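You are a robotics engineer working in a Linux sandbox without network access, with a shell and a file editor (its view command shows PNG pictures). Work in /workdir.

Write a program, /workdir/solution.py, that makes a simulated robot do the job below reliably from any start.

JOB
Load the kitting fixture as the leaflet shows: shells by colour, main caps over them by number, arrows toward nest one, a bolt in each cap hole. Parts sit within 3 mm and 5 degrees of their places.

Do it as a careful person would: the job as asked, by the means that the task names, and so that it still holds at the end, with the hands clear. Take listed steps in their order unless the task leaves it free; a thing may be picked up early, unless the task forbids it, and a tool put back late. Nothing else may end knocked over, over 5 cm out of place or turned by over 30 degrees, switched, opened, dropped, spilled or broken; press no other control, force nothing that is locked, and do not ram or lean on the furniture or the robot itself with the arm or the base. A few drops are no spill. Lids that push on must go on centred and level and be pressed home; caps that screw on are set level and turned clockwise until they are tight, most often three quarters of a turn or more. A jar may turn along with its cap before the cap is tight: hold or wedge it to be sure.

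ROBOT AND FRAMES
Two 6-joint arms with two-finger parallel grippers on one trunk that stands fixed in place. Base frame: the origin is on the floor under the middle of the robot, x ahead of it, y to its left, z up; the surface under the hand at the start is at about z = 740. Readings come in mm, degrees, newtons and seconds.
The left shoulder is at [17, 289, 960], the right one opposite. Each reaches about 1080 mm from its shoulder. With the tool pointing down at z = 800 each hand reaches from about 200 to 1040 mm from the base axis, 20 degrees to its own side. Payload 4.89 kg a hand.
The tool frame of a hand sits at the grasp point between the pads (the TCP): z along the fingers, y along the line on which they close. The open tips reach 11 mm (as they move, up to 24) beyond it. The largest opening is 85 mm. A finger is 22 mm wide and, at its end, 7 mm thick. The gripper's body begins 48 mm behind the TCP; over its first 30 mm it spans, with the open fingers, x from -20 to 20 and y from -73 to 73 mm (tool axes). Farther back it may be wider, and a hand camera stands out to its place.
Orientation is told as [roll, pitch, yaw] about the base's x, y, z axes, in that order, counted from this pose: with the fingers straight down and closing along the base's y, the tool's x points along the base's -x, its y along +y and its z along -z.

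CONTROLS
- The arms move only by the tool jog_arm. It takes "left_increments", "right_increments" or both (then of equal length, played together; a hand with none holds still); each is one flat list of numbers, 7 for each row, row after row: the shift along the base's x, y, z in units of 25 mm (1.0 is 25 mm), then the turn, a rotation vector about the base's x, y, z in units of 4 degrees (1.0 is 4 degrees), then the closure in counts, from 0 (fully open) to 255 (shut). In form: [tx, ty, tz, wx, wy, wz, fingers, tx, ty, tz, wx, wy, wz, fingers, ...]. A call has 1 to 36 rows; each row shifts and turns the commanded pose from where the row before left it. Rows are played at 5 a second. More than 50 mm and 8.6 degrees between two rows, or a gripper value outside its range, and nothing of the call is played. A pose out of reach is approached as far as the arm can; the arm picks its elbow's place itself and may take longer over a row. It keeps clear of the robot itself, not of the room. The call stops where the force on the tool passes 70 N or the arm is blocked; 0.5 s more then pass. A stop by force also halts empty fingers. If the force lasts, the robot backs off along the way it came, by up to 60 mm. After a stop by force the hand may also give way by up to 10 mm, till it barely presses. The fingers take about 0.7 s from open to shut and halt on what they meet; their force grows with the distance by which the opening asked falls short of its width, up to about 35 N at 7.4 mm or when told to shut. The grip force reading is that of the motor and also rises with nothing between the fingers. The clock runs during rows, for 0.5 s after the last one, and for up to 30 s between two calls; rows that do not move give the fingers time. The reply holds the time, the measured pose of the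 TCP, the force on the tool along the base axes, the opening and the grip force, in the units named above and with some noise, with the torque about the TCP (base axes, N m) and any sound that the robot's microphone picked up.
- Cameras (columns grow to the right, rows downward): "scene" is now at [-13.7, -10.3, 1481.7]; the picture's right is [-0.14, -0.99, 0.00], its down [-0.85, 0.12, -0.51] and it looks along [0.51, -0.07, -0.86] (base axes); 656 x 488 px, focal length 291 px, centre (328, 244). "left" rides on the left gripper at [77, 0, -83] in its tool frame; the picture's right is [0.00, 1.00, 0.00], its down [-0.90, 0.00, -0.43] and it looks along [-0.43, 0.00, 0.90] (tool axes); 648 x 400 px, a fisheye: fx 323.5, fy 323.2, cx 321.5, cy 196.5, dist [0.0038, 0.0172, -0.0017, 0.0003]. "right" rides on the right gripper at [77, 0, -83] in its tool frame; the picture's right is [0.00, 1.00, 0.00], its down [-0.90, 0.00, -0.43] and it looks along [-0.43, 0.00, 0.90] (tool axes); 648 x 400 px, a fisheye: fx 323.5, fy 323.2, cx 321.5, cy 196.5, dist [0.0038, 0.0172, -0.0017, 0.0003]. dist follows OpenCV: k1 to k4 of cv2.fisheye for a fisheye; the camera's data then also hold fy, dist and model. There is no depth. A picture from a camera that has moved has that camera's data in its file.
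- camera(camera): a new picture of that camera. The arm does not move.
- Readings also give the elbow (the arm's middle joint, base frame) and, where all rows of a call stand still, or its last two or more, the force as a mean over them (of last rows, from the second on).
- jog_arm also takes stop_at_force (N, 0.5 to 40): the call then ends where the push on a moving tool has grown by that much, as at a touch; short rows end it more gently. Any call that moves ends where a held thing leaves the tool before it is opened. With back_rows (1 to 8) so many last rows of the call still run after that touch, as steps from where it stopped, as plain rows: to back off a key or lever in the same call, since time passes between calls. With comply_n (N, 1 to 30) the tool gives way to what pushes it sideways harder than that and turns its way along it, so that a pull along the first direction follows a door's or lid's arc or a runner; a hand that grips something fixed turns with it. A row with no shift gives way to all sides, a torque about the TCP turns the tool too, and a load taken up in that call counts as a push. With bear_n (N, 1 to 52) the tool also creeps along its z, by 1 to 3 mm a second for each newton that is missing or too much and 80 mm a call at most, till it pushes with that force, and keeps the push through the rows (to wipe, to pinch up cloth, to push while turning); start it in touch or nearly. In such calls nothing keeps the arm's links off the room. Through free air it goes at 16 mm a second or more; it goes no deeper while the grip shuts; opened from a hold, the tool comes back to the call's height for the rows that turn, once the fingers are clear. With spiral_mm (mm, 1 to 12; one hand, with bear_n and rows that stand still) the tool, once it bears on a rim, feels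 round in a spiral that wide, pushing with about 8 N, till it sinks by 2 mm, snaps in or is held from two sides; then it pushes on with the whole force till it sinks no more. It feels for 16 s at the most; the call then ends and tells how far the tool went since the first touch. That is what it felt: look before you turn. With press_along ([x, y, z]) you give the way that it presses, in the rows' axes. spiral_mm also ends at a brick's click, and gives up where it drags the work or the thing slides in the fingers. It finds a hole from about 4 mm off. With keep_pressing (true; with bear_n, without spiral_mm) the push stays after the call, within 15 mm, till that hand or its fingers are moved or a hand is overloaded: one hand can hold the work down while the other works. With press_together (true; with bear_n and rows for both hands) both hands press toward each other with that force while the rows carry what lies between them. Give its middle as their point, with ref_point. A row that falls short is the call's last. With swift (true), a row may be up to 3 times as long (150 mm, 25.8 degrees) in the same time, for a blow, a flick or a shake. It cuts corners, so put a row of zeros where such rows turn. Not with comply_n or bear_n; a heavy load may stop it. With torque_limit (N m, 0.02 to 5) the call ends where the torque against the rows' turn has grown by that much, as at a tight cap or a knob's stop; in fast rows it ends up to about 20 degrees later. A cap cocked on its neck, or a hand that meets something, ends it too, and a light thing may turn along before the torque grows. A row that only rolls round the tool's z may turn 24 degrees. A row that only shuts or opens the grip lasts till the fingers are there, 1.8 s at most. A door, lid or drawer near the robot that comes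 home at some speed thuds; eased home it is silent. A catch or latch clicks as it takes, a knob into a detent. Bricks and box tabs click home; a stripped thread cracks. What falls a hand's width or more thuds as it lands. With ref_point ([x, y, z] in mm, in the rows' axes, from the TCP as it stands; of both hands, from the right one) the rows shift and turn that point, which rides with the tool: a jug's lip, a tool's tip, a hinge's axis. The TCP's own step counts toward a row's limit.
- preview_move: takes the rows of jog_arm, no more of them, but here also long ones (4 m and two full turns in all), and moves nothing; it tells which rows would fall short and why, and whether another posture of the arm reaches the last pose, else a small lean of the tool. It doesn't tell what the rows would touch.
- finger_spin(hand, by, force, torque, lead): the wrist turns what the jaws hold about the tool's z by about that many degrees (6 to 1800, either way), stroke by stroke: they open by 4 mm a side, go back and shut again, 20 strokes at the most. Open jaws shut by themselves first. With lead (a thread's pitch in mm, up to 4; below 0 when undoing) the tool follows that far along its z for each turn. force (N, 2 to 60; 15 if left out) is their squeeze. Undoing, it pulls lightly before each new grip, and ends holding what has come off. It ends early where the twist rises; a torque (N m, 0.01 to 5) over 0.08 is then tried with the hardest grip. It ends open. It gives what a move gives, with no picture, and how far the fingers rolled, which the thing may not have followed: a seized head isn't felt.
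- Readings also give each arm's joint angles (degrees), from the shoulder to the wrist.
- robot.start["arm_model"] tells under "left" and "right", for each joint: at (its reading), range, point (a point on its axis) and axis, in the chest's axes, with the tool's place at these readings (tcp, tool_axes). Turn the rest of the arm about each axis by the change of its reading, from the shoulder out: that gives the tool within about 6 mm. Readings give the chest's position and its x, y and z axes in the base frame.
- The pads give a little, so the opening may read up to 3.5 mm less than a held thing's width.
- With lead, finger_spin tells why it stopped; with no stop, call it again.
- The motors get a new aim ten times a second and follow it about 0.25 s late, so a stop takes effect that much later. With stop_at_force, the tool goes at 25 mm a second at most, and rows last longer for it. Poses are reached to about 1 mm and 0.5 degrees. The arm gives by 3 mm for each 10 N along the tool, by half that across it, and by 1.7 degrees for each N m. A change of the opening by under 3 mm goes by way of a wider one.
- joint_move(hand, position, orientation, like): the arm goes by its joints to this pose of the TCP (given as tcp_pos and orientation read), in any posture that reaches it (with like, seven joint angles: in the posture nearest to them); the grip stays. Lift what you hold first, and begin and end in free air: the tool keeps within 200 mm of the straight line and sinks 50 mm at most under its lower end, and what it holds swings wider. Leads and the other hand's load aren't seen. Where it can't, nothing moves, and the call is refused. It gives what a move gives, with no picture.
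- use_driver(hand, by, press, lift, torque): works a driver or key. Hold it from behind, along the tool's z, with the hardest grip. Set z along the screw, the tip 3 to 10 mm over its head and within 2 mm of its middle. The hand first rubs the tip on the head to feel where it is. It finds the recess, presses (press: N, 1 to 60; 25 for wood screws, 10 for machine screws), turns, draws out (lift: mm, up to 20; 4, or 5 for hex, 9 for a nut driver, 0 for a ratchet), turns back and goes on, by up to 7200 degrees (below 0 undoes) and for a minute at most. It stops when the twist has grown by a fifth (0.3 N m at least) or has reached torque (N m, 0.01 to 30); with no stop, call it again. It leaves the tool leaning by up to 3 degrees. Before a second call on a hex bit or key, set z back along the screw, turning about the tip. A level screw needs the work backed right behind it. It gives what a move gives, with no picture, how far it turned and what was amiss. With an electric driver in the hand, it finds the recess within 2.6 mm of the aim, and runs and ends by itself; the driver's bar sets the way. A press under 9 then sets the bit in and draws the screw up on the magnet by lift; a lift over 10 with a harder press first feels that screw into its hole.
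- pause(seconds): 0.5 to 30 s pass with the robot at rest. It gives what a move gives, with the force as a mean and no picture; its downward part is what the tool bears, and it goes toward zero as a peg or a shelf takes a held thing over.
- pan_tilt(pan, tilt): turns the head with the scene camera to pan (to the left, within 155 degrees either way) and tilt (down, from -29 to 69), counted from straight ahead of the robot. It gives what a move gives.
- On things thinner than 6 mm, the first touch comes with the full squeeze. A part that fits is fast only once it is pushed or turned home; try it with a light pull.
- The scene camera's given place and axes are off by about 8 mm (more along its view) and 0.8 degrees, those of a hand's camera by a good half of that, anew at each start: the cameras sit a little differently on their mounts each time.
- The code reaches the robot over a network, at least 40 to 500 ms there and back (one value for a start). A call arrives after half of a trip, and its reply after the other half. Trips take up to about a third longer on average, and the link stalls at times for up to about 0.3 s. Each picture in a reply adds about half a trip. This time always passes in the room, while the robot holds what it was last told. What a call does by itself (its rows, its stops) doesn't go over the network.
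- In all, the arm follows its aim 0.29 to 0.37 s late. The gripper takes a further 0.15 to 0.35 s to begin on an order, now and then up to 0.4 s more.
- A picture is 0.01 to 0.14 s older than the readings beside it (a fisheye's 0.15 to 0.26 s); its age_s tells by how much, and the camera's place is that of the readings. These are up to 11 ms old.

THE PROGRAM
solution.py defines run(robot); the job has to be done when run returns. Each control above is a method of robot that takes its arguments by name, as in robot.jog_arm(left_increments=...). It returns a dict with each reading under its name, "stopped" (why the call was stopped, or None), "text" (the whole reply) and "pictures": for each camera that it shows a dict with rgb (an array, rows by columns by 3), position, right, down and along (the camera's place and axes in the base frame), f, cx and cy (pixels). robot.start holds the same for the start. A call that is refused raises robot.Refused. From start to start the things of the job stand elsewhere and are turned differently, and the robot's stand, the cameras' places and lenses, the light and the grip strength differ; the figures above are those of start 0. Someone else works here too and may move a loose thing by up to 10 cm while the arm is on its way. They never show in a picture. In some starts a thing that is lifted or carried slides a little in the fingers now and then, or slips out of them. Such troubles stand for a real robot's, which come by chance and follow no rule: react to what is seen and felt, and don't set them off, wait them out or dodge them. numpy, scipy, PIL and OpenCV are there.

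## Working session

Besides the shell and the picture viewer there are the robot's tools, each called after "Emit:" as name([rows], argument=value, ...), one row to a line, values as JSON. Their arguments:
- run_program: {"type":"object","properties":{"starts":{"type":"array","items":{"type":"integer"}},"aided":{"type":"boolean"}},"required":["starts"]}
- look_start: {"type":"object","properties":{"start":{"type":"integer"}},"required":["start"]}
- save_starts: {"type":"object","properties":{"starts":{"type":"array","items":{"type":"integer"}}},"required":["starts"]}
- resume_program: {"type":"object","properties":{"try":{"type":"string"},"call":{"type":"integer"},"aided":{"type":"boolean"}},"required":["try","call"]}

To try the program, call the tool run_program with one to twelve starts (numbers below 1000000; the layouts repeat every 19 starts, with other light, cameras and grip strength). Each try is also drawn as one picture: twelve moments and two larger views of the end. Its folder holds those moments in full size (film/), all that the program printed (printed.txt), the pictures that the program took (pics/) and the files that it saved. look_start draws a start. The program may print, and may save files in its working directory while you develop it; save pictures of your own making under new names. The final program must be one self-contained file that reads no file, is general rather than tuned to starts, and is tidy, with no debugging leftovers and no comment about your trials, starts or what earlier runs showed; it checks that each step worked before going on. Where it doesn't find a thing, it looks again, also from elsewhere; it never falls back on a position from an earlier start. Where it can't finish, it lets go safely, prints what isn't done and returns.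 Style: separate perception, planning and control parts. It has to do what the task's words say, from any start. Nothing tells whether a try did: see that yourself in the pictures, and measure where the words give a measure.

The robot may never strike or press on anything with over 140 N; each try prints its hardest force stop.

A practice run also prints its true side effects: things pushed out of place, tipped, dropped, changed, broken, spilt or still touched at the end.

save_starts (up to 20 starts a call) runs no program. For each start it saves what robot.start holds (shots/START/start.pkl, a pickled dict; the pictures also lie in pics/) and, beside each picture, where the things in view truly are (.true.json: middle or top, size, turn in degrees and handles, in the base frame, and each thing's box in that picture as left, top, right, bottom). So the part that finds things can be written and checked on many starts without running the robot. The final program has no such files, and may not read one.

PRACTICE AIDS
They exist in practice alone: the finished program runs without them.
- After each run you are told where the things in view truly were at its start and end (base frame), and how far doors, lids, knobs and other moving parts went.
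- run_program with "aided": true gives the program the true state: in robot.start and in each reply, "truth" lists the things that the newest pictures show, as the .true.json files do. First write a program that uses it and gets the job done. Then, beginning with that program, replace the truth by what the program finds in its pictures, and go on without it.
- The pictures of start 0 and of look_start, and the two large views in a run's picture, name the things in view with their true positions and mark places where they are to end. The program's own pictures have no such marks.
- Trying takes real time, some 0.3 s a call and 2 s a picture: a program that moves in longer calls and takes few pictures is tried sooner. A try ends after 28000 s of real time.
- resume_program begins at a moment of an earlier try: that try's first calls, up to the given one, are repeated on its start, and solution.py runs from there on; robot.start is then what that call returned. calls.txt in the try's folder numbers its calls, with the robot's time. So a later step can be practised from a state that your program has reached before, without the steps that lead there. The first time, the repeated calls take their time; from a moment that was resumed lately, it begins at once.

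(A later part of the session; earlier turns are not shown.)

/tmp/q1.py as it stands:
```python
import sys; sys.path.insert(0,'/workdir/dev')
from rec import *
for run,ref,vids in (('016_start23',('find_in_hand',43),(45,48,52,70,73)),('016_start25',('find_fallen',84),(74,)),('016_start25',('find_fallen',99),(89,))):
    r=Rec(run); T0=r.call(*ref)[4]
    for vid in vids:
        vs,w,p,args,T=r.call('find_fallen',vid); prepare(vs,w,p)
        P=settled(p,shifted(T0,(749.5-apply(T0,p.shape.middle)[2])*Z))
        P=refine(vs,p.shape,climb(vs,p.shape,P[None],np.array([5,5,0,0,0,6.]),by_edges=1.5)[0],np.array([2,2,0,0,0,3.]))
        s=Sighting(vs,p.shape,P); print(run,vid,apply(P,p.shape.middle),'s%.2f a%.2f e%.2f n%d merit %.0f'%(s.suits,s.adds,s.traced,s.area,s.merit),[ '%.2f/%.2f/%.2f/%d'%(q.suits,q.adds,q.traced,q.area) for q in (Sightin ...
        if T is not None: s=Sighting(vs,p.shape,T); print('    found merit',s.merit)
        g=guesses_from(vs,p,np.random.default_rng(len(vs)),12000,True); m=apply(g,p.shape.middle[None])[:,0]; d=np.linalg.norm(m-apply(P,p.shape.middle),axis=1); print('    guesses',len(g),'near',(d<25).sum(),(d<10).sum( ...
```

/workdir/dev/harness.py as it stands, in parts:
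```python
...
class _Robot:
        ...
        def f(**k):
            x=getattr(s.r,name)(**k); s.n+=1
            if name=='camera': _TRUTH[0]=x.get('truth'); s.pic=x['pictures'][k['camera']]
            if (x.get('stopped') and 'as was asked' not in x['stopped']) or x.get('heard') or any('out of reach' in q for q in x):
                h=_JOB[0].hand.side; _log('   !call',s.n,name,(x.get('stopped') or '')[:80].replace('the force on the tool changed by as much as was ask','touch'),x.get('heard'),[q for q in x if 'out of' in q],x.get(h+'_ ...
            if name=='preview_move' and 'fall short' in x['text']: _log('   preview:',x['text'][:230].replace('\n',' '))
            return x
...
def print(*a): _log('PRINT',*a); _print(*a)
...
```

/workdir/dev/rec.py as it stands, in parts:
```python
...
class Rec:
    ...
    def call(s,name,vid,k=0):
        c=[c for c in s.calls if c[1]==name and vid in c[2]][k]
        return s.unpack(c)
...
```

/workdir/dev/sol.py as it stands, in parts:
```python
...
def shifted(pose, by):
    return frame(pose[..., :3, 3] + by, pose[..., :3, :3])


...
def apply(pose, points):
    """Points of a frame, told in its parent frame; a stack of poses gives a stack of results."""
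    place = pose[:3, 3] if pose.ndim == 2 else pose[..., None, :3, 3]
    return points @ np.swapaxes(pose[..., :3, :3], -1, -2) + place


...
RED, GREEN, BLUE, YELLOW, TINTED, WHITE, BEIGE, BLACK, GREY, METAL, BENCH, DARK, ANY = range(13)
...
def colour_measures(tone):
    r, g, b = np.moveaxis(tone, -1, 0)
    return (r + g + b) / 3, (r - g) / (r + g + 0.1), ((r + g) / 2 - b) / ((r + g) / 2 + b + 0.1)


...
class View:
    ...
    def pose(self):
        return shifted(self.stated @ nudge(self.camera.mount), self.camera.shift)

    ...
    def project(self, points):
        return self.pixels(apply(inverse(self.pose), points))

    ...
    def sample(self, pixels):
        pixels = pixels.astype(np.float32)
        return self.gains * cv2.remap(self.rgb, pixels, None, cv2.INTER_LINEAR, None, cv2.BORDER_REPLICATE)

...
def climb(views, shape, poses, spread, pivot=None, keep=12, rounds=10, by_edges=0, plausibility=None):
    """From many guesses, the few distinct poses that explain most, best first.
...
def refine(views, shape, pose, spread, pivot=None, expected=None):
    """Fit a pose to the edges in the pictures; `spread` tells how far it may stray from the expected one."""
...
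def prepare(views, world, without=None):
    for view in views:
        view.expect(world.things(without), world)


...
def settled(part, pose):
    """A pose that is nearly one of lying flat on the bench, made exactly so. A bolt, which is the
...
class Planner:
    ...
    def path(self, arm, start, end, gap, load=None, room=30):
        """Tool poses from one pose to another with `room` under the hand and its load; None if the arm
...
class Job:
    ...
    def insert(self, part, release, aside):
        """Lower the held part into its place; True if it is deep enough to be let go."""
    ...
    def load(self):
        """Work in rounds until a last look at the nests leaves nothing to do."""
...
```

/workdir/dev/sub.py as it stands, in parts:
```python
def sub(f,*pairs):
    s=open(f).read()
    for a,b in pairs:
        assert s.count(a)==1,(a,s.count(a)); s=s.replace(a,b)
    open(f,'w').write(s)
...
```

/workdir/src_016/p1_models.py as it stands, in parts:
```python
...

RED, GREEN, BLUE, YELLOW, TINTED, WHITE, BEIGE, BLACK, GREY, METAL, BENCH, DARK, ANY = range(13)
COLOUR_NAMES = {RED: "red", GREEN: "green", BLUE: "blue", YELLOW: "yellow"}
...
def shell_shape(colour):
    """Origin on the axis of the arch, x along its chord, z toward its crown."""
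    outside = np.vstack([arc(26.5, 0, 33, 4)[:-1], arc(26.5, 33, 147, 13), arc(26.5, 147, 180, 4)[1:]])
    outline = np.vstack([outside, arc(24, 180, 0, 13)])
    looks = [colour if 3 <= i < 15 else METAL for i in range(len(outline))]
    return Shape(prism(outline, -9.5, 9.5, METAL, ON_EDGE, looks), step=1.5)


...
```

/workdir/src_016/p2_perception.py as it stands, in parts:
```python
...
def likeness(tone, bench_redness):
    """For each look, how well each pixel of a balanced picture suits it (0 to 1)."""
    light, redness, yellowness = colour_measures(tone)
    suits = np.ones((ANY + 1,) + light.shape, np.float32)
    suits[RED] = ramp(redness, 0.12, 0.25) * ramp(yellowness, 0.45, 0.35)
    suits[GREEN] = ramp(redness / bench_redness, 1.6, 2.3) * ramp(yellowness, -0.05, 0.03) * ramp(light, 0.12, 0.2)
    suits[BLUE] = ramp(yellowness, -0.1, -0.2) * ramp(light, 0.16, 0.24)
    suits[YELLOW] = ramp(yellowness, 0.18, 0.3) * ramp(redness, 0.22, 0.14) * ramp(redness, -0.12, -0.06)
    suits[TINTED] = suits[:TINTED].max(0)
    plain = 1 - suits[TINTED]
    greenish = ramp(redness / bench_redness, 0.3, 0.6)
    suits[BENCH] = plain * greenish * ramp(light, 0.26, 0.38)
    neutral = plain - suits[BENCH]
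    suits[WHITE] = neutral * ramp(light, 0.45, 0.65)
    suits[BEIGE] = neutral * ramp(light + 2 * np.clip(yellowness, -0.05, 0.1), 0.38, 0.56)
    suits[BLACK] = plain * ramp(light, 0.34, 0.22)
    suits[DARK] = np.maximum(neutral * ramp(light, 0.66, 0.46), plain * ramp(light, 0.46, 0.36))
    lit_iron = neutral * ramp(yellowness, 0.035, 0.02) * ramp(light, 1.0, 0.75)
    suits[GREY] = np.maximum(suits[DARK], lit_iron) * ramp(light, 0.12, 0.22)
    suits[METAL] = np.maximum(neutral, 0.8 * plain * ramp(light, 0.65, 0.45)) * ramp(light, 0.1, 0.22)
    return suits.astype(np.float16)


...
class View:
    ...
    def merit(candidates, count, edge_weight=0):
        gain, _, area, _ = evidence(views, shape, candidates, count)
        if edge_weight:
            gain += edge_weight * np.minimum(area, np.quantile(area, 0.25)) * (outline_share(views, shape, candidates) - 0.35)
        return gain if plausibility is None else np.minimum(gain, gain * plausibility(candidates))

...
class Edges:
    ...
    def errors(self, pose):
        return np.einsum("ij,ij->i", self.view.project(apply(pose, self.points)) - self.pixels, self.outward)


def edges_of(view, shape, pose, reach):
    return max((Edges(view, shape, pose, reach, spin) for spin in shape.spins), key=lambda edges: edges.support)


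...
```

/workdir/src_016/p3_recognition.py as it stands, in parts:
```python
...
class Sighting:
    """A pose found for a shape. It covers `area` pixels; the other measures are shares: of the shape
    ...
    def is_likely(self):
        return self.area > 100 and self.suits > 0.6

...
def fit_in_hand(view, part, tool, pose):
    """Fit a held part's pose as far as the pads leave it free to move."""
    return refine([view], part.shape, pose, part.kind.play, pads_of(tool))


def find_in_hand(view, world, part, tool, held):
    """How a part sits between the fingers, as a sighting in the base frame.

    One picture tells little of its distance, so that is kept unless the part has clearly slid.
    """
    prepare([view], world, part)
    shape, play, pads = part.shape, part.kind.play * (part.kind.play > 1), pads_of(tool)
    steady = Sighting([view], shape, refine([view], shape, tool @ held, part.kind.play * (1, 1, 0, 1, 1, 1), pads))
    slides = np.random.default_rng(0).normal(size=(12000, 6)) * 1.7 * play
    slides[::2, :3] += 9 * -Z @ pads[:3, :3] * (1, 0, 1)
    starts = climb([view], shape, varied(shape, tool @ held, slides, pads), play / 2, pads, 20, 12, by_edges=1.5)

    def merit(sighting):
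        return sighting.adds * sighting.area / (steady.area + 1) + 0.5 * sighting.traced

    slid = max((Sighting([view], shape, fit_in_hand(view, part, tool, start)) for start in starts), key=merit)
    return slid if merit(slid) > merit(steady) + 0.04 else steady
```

View /workdir/v/a.png

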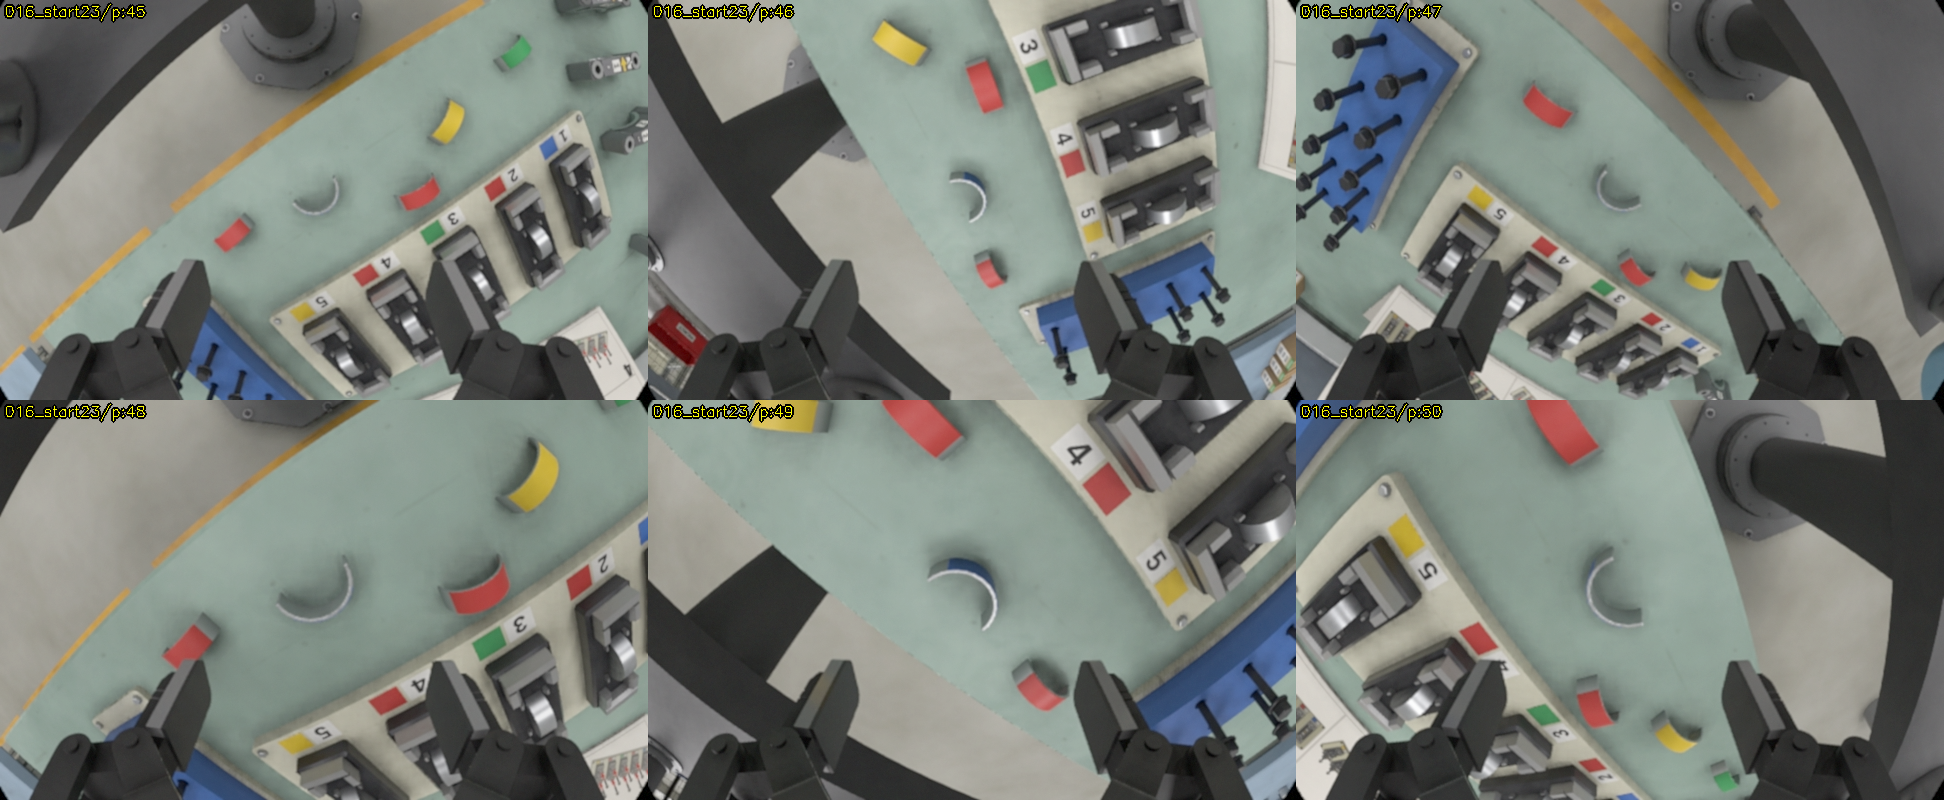

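```bash
cd /workdir; export OMP_NUM_THREADS=1 OPENBLAS_NUM_THREADS=1; while pgrep -f h12.py >/dev/null; do sleep 3; done; cat /tmp/a1.txt /tmp/a2.txt; cat > /tmp/q2.py <<'EOF'
import pickle,numpy as np
np.set_printoptions(precision=2,suppress=True,linewidth=200)
C=pickle.load(open('/tmp/hA.pkl','rb'))+pickle.load(open('/tmp/hB.pkl','rb'))
def rule(S,wt,da,dt,cap):
    ratio=np.minimum(S[:,3]/(S[0,3]+1),cap); m=S[:,1]*ratio+wt*S[:,2]
    ok=(m>m[0]+da)&(S[:,2]>S[0,2]+dt); ok[0]=False
    return np.where(ok,m,-9).argmax() if ok.any() else 0
for kind in ('shell','cap','bolt'):
    K=[c for c in C if c['kind']==kind]; print(kind,len(K),'steady bad',sum(c['S'][0,5]>5 for c in K),'oracle bad',sum(c['S'][:,5].min()>5 for c in K))
    for wt,da,dt,cap in [(.5,.04,-9,9),(.5,.04,0,9),(.5,.04,.05,9),(.5,.04,.08,9),(.5,.04,.12,9),(.5,.04,.16,9),(1,.08,.08,9),(1,.08,.08,1),(1,.12,.08,1),(1,.15,.1,1),(2,.25,.1,1)]:
        e=np.array([c['S'][rule(c['S'],wt,da,dt,cap),5] for c in K]); s=np.array([c['S'][0,5] for c in K])
        print('  ',(wt,da,dt,cap),'bad',(e>5).sum(),'made worse',(e>s+3).sum(),'mean %.1f'%e.mean())
for c in C:
    S=c['S']; i=rule(S,1,.08,.08,1)
    if S[i,5]>5: j=S[:,5].argmin(); print(c['run'][4:],c['vid'],c['kind'],'w%.0f'%c['gap'],'st',S[0,[1,2,5]],'got',i,S[i,[1,2,5]],'best',j,S[j,[1,2,5]])
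EOF
python /tmp/q2.py
```

```text
88
77
shell 31 steady bad 21 oracle bad 6
   (0.5, 0.04, -9, 9) bad 20 made worse 19 mean 14.0
   (0.5, 0.04, 0, 9) bad 15 made worse 9 mean 7.6
   (0.5, 0.04, 0.05, 9) bad 13 made worse 5 mean 6.4
   (0.5, 0.04, 0.08, 9) bad 14 made worse 4 mean 6.0
   (0.5, 0.04, 0.12, 9) bad 13 made worse 3 mean 5.4
   (0.5, 0.04, 0.16, 9) bad 14 made worse 1 mean 6.0
   (1, 0.08, 0.08, 9) bad 13 made worse 3 mean 5.4
   (1, 0.08, 0.08, 1) bad 13 made worse 3 mean 5.4
   (1, 0.12, 0.08, 1) bad 12 made worse 2 mean 5.1
   (1, 0.15, 0.1, 1) bad 11 made worse 1 mean 4.8
   (2, 0.25, 0.1, 1) bad 12 made worse 2 mean 5.1
cap 37 steady bad 27 oracle bad 5
   (0.5, 0.04, -9, 9) bad 13 made worse 6 mean 6.0
   (0.5, 0.04, 0, 9) bad 14 made worse 6 mean 6.8
   (0.5, 0.04, 0.05, 9) bad 13 made worse 5 mean 6.7
   (0.5, 0.04, 0.08, 9) bad 12 made worse 4 mean 6.1
   (0.5, 0.04, 0.12, 9) bad 12 made worse 4 mean 6.9
   (0.5, 0.04, 0.16, 9) bad 13 made worse 4 mean 7.2
   (1, 0.08, 0.08, 9) bad 12 made worse 4 mean 6.1
   (1, 0.08, 0.08, 1) bad 14 made worse 5 mean 7.4
   (1, 0.12, 0.08, 1) bad 14 made worse 5 mean 7.4
   (1, 0.15, 0.1, 1) bad 14 made worse 5 mean 8.2
   (2, 0.25, 0.1, 1) bad 12 made worse 4 mean 7.7
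bolt 97 steady bad 38 oracle bad 17
   (0.5, 0.04, -9, 9) bad 70 made worse 58 mean 16.1
   (0.5, 0.04, 0, 9) bad 35 made worse 21 mean 6.7
   (0.5, 0.04, 0.05, 9) bad 31 made worse 17 mean 6.2
   (0.5, 0.04, 0.08, 9) bad 27 made worse 10 mean 5.5
   (0.5, 0.04, 0.12, 9) bad 29 made worse 7 mean 5.6
   (0.5, 0.04, 0.16, 9) bad 25 made worse 2 mean 5.4
   (1, 0.08, 0.08, 9) bad 27 made worse 10 mean 5.5
   (1, 0.08, 0.08, 1) bad 28 made worse 10 mean 5.6
   (1, 0.12, 0.08, 1) bad 28 made worse 8 mean 5.6
   (1, 0.15, 0.1, 1) bad 26 made worse 4 mean 5.4
   (2, 0.25, 0.1, 1) bad 28 made worse 6 mean 5.7
start20 125 cap w48 st [ 0.05  0.24 15.97] got 2 [ 0.61  0.77 15.52] best 1 [0.61 0.67 3.38]
start20 126 cap w48 st [0.44 0.37 1.6 ] got 2 [ 0.58  0.82 14.1 ] best 0 [0.44 0.37 1.6 ]
start20 250 bolt w9 st [0.55 0.68 1.52] got 1 [0.58 0.8  6.21] best 0 [0.55 0.68 1.52]
start21 70 shell w53 st [0.2  0.36 6.29] got 0 [0.2  0.36 6.29] best 2 [0.12 0.4  4.52]
start21 77 shell w53 st [-0.34  0.44  6.73] got 0 [-0.34  0.44  6.73] best 1 [-0.37  0.51  4.19]
start21 105 shell w53 st [0.36 0.64 5.89] got 0 [0.36 0.64 5.89] best 1 [0.39 0.68 4.9 ]
start21 106 shell w53 st [-0.22  0.66  5.13] got 0 [-0.22  0.66  5.13] best 0 [-0.22  0.66  5.13]
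start21 181 cap w48 st [0.07 0.57 5.48] got 1 [0.24 0.81 5.38] best 2 [0.17 0.86 3.45]
start21 213 bolt w9 st [-0.    0.51  1.88] got 3 [ 0.    0.64 15.33] best 0 [-0.    0.51  1.88]
start21 214 bolt w9 st [ 0.11  0.71 16.93] got 0 [ 0.11  0.71 16.93] best 3 [0.12 0.71 3.69]
start21 217 bolt w9 st [ 0.19  0.64 12.46] got 2 [ 0.21  0.72 10.53] best 2 [ 0.21  0.72 10.53]
start21 223 bolt w9 st [ 0.28  0.67 12.4 ] got 0 [ 0.28  0.67 12.4 ] best 1 [0.24 0.78 2.54]
start23 41 shell w53 st [-0.17  0.5   5.39] got 0 [-0.17  0.5   5.39] best 1 [-0.16  0.5   5.36]
start23 43 shell w53 st [-0.12  0.45  6.5 ] got 0 [-0.12  0.45  6.5 ] best 1 [-0.12  0.47  5.4 ]
start23 214 bolt w9 st [-0.    0.4   6.61] got 0 [-0.    0.4   6.61] best 0 [-0.    0.4   6.61]
start23 512 bolt w21 st [0.42 0.47 5.11] got 0 [0.42 0.47 5.11] best 0 [0.42 0.47 5.11]
start23 1132 shell w53 st [0.17 0.6  2.55] got 1 [ 0.23  0.68 12.08] best 0 [0.17 0.6  2.55]
start23 1161 shell w53 st [-0.07  0.42  6.48] got 0 [-0.07  0.42  6.48] best 1 [-0.01  0.44  5.57]
start9 118 cap w48 st [-0.01  0.32  6.34] got 1 [0.   0.81 9.58] best 0 [-0.01  0.32  6.34]
start9 132 cap w24 st [ 0.46  0.5  10.31] got 0 [ 0.46  0.5  10.31] best 1 [0.51 0.3  3.82]
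start9 295 bolt w18 st [0.08 0.3  5.56] got 3 [ 0.09  0.58 38.06] best 0 [0.08 0.3  5.56]
start9 296 bolt w18 st [0.17 0.66 5.02] got 0 [0.17 0.66 5.02] best 0 [0.17 0.66 5.02]
start10 264 cap w24 st [0.48 0.39 7.17] got 0 [0.48 0.39 7.17] best 2 [0.5  0.44 4.65]
start11 160 cap w25 st [-0.06  0.22 30.42] got 1 [0.28 0.48 7.95] best 1 [0.28 0.48 7.95]
start11 190 bolt w17 st [ 0.35  0.5  28.6 ] got 1 [ 0.47  0.59 32.56] best 2 [ 0.35  0.51 15.55]
start13 237 bolt w21 st [ 0.11  0.33 35.01] got 1 [ 0.21  0.42 30.07] best 1 [ 0.21  0.42 30.07]
start13 238 bolt w21 st [ 0.22  0.38 50.07] got 0 [ 0.22  0.38 50.07] best 0 [ 0.22  0.38 50.07]
start13 249 bolt w15 st [0.54 0.77 6.37] got 0 [0.54 0.77 6.37] best 0 [0.54 0.77 6.37]
start13 299 bolt w10 st [-0.04  0.74  6.39] got 0 [-0.04  0.74  6.39] best 2 [-0.03  0.76  3.18]
start24 146 bolt w15 st [0.45 0.56 5.34] got 0 [0.45 0.56 5.34] best 0 [0.45 0.56 5.34]
start24 220 bolt w9 st [-0.08  0.66 14.39] got 1 [-0.07  0.78  5.25] best 1 [-0.07  0.78  5.25]
start24 244 bolt w9 st [-0.01  0.65  2.09] got 2 [-0.01  0.78  8.17] best 0 [-0.01  0.65  2.09]
start24 353 bolt w10 st [0.5  0.65 7.99] got 0 [0.5  0.65 7.99] best 1 [0.51 0.71 6.25]
start24 356 bolt w10 st [-0.02  0.59  5.86] got 1 [-0.01  0.7  13.66] best 3 [-0.    0.63  3.01]
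start24 357 bolt w10 st [-0.18  0.48 13.18] got 3 [-0.02  0.77  8.88] best 3 [-0.02  0.77  8.88]
start24 364 bolt w10 st [-0.02  0.66  5.04] got 0 [-0.02  0.66  5.04] best 0 [-0.02  0.66  5.04]
start24 408 bolt w20 st [ 0.22  0.35 16.21] got 2 [ 0.49  0.47 25.6 ] best 0 [ 0.22  0.35 16.21]
start24 479 bolt w9 st [0.04 0.6  4.92] got 3 [ 0.09  0.75 14.63] best 0 [0.04 0.6  4.92]
start24 480 bolt w9 st [-0.01  0.68 14.3 ] got 0 [-0.01  0.68 14.3 ] best 1 [0.02 0.73 3.88]
start24 488 bolt w9 st [-0.    0.66  3.17] got 2 [ 0.06  0.8  11.  ] best 0 [-0.    0.66  3.17]
start25 184 shell w53 st [0.03 0.51 5.52] got 0 [0.03 0.51 5.52] best 1 [0.05 0.52 4.78]
start25 298 cap w48 st [-0.2   0.25 12.66] got 1 [-0.    0.62 25.97] best 2 [-0.08  0.6   7.93]
start25 299 cap w48 st [ 0.6   0.65 35.29] got 0 [ 0.6   0.65 35.29] best 1 [0.53 0.64 1.35]
start25 777 cap w33 st [ 0.29  0.06 22.66] got 1 [ 0.54  0.24 19.3 ] best 3 [ 0.48  0.22 11.52]
start25 825 cap w48 st [ 0.54  0.18 18.98] got 2 [ 0.54  0.64 27.62] best 1 [0.42 0.63 2.01]
start26 49 shell w53 st [0.15 0.42 6.64] got 0 [0.15 0.42 6.64] best 1 [0.17 0.49 3.95]
start26 50 shell w53 st [ 0.16  0.44 17.24] got 0 [ 0.16  0.44 17.24] best 1 [0.04 0.56 5.05]
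start26 171 cap w24 st [ 0.05  0.2  39.19] got 2 [0.31 0.29 9.87] best 2 [0.31 0.29 9.87]
start26 318 shell w53 st [0.22 0.66 2.31] got 1 [ 0.26  0.8  10.79] best 0 [0.22 0.66 2.31]
start26 343 shell w53 st [-0.18  0.5  23.17] got 1 [-0.02  0.67 28.64] best 2 [-0.18  0.47 22.56]
start26 417 cap w24 st [0.3  0.36 2.41] got 2 [ 0.47  0.53 20.38] best 0 [0.3  0.36 2.41]
start26 418 cap w24 st [ 0.62  0.41 22.54] got 1 [ 0.61  0.6  18.54] best 2 [0.54 0.59 3.29]
start26 433 bolt w15 st [0.29 0.58 3.53] got 2 [ 0.31  0.67 11.08] best 0 [0.29 0.58 3.53]
start26 434 bolt w15 st [ 0.28  0.63 11.14] got 0 [ 0.28  0.63 11.14] best 3 [0.23 0.52 5.03]
start26 485 bolt w20 st [0.42 0.57 5.34] got 0 [0.42 0.57 5.34] best 0 [0.42 0.57 5.34]
```

```bash
cd /workdir; n=$(grep -n "bolt: it was not found" runs/016_start23/log.txt | head -1 | cut -d: -f1); sed -n $((n-22)),$((n))p runs/016_start23/log.txt | cut -c1-200 | grep -v "settle\|preview"; cat dev/k3.py
```

```text
5357.6    track bolt [580] [ 379.5 -249.1  740.4    0.    -0.4   -2.6] s0.91 a0.57 e0.80 n2512 d [ 0.2 -0.1 -0.   0.  -0.3 -2.6] TRUE d=[ 0.2 -0.1  1.1] yaw=56.0 tilt=0 0.1s
5362.3    feel [ 0.7 -0.2 -0.3] F [0.8, -1.2, 0.0]
5362.3    track bolt [581] [ 379.6 -248.8  740.4   -0.    -0.5   -1.5] s0.96 a0.64 e0.76 n5488 d [-0.1  0.3  0.  -0.  -0.2 -1.5] TRUE d=[0.2 0.2 1.1] yaw=56.0 tilt=0 0.2s
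5365.5    close 18 20.4 misreading [0. 0. 0. 0. 0. 0.] 41.7 call 2365
5365.5    release [-42.5  -0.4  34.    0.    0.   -0. ] tool [543.8 -50.4 868.4   0.   -0. ] fall 0.0 n 39 0.2s
5368.7    find_in_hand bolt [582] [ 420.4 -139.3  754.3   -0.3   -0.4    1.6] s0.95 a0.58 e0.65 n5469 slide [ 0.   0.3  0.   0.4 -0.  -1.6] TRUE d=[ 0.1 -0.   0. ] yaw=56.0 tilt=0 0.8s
5368.7    release [-42.5  -0.4  34.    0.    0.   -0. ] tool [543.8 -50.7 868.4   0.4  -1.6] fall 0.0 n 20 0.3s
5373.8    find_in_hand bolt [583] [544.1 -50.9 837.1  -0.1   0.4  -1.7] s0.96 a0.32 e0.62 n5478 slide [ 0.  -0.2  0.1  0.1  0.3  1.6] TRUE d=[0.4 0.2 0.9] yaw=54.0 tilt=1 0.7s
5373.8    track cap 3 [583] [585.8 -50.8 773.6  -0.2  -0.   -0.1] s0.93 a0.16 e0.75 n4647 d [-0.1 -0.1  0.   0.1  0.  -0. ] TRUE d=[ 0.8 -0.7 -0. ] yaw=-90.0 tilt=0 0.1s
5384.6    feel [0.1 0.2 1.3] F [-0.1, -0.2, 0.2]
5384.6    find_in_hand bolt [584] [571.2 -50.7 787.3   4.8 -22.6 -25. ] s0.98 a0.52 e0.61 n5004 slide [  8.7  -0.3  -5.9  -4.8 -22.8  25. ] TRUE d=[10.  -0.5  9.4] yaw=56.0 tilt=0 0.9s
5384.6 PRINT bolt: it has slid in the fingers
5394.1    feel [ 0.4 -0.4 15.5] F [-0.2, -0.5, 0.4]
5394.1    !call 2381 jog_arm  thud [] [382.0, -248.7, 834.6] F [0.3, 0.1, -0.4] gap 35.2
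5396.4    LOST bolt in note_drop [ 391.2 -249.1  796.5]
5418.1    find_fallen bolt [585, 586, 587] None   4.8s
5462.0    find_fallen bolt [588, 589, 590, 591] [ 492.1 -157.2  839.2  -59.3  118.9   20.5] s0.92 a0.04 e0.52 n872   4.8s
5496.3    find_fallen bolt [589, 590, 592, 593, 594] None   4.8s
5538.0    find_fallen bolt [595, 596, 597, 598, 599, 600] None   8.4s
5620.4    find_fallen bolt [601, 602, 603, 604, 605, 606, 607, 608, 609, 610, 611, 612] None   15.3s
5620.4 PRINT bolt: it was not found
# benchmark of find_fallen on recorded situations: k3.py part/of [filter]
from rec import *
import pickle,time,sol
cases=pickle.load(open('dev/fallen.pkl','rb'))
a,b=map(int,sys.argv[1].split('/')); flt=sys.argv[2] if len(sys.argv)>2 else 'True'
r=None; n=ok=0; t0=time.process_time()
for j,c in enumerate(cases):
    if j%b!=a or not eval(flt,dict(c,j=j)): continue
    if r is None or r.name!=c['run']: r=Rec(c['run'])
    vs,w,p,args,T=r.unpack(r.calls[c["i"]]); args=args[:2]
    s=find_fallen(vs,w,p,*args)
    msg='None'; good=False
    if s:
        m=apply(s.pose,p.shape.middle); tilt=angle_to(s.pose[:3,2],Z)
        msg='%s tilt %.0f s%.2f a%.2f e%.2f n%d'%(m.round(1),tilt,s.suits,s.adds,s.traced,s.area)
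        good=any(np.linalg.norm(m-t[0])<3.5 and abs(tilt-t[2])<7 for t in c['truth']) if c['truth'] else s.traced>.6
    n+=1; ok+=good
    if not good or len(sys.argv)>3: print(j,c['run'],c['kind'],c['within'],c['views'][0],msg,c['truth'][:2],flush=True)
print('ok',ok,'of',n,'cpu %.0f'%(time.process_time()-t0))
```

```bash
cd /workdir; export OMP_NUM_THREADS=1 OPENBLAS_NUM_THREADS=1; cat > /tmp/e6.py <<'EOF'
import sys; sys.path.insert(0,'/workdir/dev')
from sub import *
sub('src/p1_models.py',
("GREY, METAL, BENCH, DARK, ANY = range(13)","GREY, METAL, MIRROR, BENCH, DARK, ANY = range(14)"),
("looks = [colour if 3 <= i < 15 else METAL for i in range(len(outline))]","looks = [colour if 3 <= i < 15 else MIRROR for i in range(len(outline))]"),
)
sub('src/p2_perception.py',
("    return suits.astype(np.float16)","    suits[MIRROR] = np.maximum(suits[METAL], 0.95 * suits[BENCH])\n    return suits.astype(np.float16)"),
("self.pixels, self.outward)\n\n\n\ndef edges_of","self.pixels, self.outward)\n\n\ndef edges_of") if "self.pixels, self.outward)\n\n\n\ndef edges_of" in open('src/p2_perception.py').read() else ("def edges_of","def edges_of"),
)
sub('src/p3_recognition.py',
("return self.area > 100 and self.suits > 0.6","return self.area > 100 and self.suits > min(0.6, 0.82 - self.traced / 2)"),
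("return slid if merit(slid) > merit(steady) + 0.04 else steady","return slid if merit(slid) > merit(steady) + 0.04 else steady"),
('''    slid = max((Sighting([view], shape, fit_in_hand(view, part, tool, start)) for start in starts), key=merit)
    return slid if merit(slid) > merit(steady) + 0.04 else steady''',
'''    slid = [Sighting([view], shape, fit_in_hand(view, part, tool, start)) for start in starts]
    return max([steady, *(sighting for sighting in slid if sighting.traced > steady.traced + 0.15)], key=merit)'''),
)
EOF
python /tmp/e6.py; python dev/build.py; python /tmp/q1.py; cat dev/k2.py | head -40
```

```text
016_start23 45 [ 395.85 -149.86  749.5 ] s0.48 a-0.18 e0.54 n2326 merit -247 ['0.47/-0.16/0.58/364', '0.41/-0.21/0.48/1407', '0.68/-0.10/0.54/553']
    guesses 36000 near 128 18
016_start23 48 [ 396.26 -149.87  749.5 ] s0.47 a-0.14 e0.44 n9851 merit -1177 ['0.79/0.09/0.55/1046', '0.40/-0.12/0.34/3788', '0.60/-0.18/0.46/1738', '0.39/-0.21/0.40/3278']
    guesses 48000 near 547 64
016_start23 52 [ 394.56 -150.51  749.5 ] s0.50 a-0.18 e0.58 n2268 merit -209 ['0.00/0.00/0.01/0', '0.46/-0.13/0.50/327', '0.43/-0.11/0.49/910', '0.53/-0.33/0.61/445', '0.59/-0.33/0.63/281', '0.62/-0.09/0.73/302']
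    guesses 72000 near 380 58
016_start23 70 [ 396.4  -149.84  749.5 ] s0.50 a-0.20 e0.63 n2036 merit -181 ['0.64/0.13/0.91/221', '0.48/-0.23/0.51/875', '0.48/-0.25/0.48/939']
    guesses 36000 near 60 9
016_start23 73 [ 396.92 -149.7   749.5 ] s0.52 a-0.03 e0.47 n9670 merit 27 ['0.83/0.14/0.49/991', '0.52/-0.03/0.44/2556', '0.51/-0.09/0.42/2781', '0.44/-0.04/0.52/3341']
    guesses 48000 near 762 91
016_start25 74 [ 348.39 -264.12  749.5 ] s0.71 a0.06 e0.63 n2205 merit 388 ['0.56/-0.29/0.68/381', '0.75/-0.03/0.63/674', '0.74/0.23/0.56/1149']
    found merit 235.70349064431335
    guesses 36000 near 605 82
016_start25 89 [ 340.55 -252.93  749.5 ] s0.69 a-0.02 e0.66 n1921 merit 213 ['0.66/-0.12/0.68/385', '0.69/-0.04/0.62/653', '0.71/0.04/0.66/882']
    found merit 137.6441188297179
    guesses 36000 near 694 103
# list distinct recorded fallen situations
from rec import *
import glob,os,pickle
out=[]
for d in sorted(glob.glob('runs/01[2345]_start*')):
    name=os.path.basename(d)
    if not os.path.exists(d+'/rec.pkl'): continue
    try: r=Rec(name)
    except Exception as e: continue
    seen={}
    for i,c in enumerate(r.calls):
        if c[1]!='find_fallen' or not c[2]: continue
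        k,l,_=c[3]['parts'][c[4]]; near,within=c[5][:2]
        tr=[t for v in c[2] for t in (r.views[v][5] or []) if k in t['name']]
        known=[apply(T,shape_of(kk,ll if kk=='shell' else None).middle) for kk,ll,T in c[3]['parts'] if kk==k and T is not None]
        tr=[t for t in tr if all(np.linalg.norm(q-t['centre'])>6 for q in known) and np.linalg.norm((np.array(t['centre'])-near)[:2])<within]
        key=(k,)+tuple(np.round(np.array(tr[0]['centre'])/6)) if tr else (k,c[4],'?')
        key=key+(within,); seen[key]=seen.get(key,0)+1
        if seen[key]>1: continue
        t={tuple(t['centre']):t for t in tr}
        out.append(dict(run=name,i=i,kind=k,views=c[2],within=within,truth=[(t['centre'],t['yaw'],t['tilt']) for t in t.values()]))
pickle.dump(out,open('dev/fallen.pkl','wb'))
from collections import Counter
print(Counter((o['kind'],o['within'],len(o['truth'])>0) for o in out))
```

```bash
cd /workdir; export OMP_NUM_THREADS=1 OPENBLAS_NUM_THREADS=1; cat > /tmp/q3.py <<'EOF'
import sys; sys.path.insert(0,'/workdir/dev')
from rec import *
r=Rec('016_start23'); vs,w,p,args,T=r.call('find_fallen',48); prepare(vs,w,p)
T0=r.call('find_in_hand',43)[4]; P=settled(p,shifted(T0,(749.5-apply(T0,p.shape.middle)[2])*Z))
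P=refine(vs,p.shape,climb(vs,p.shape,P[None],np.array([5,5,0,0,0,6.]),by_edges=1.5)[0],np.array([2,2,0,0,0,3.]))
rows=[]
for v in vs[:3]:
    c=v.project(apply(P,p.shape.middle)).astype(int); b=np.s_[c[1]-55:c[1]+55,c[0]-55:c[0]+55]
    im=v.rgb[b][...,::-1].copy(); up=lambda a:cv2.resize(a,None,fx=3,fy=3,interpolation=0)
    o=up(im); 
    for q in v.project(apply(P,p.shape.edge_points)): cv2.circle(o,tuple(((q-c+55+.5)*3).astype(int).tolist()),0,(0,0,255))
    g=lambda a:up(cv2.cvtColor(np.uint8(255*a[b].astype(np.float32)),cv2.COLOR_GRAY2BGR))
    rows.append(np.hstack([up(im),o,g(v.suits[BLUE]),g(v.suits[MIRROR]),g(v.explained)]))
    m=p.shape.looks==BLUE; pts=apply(P,p.shape.points[m]); n=p.shape.normals[m]@P[:3,:3].T; f=((v.pose[:3,3]-pts)*n).sum(1)>60
    if f.any(): print(v.id,[np.percentile(x,(10,50,90)) for x in colour_measures(v.sample(v.project(pts[f])[None])[0])])
cv2.imwrite('v/a.png',np.vstack(rows))
EOF
python /tmp/q3.py
```

```text
49 [array([0.19, 0.3 , 0.69]), array([-0.19, -0.09, -0.03]), array([-0.29, -0.09, -0.01])]
```

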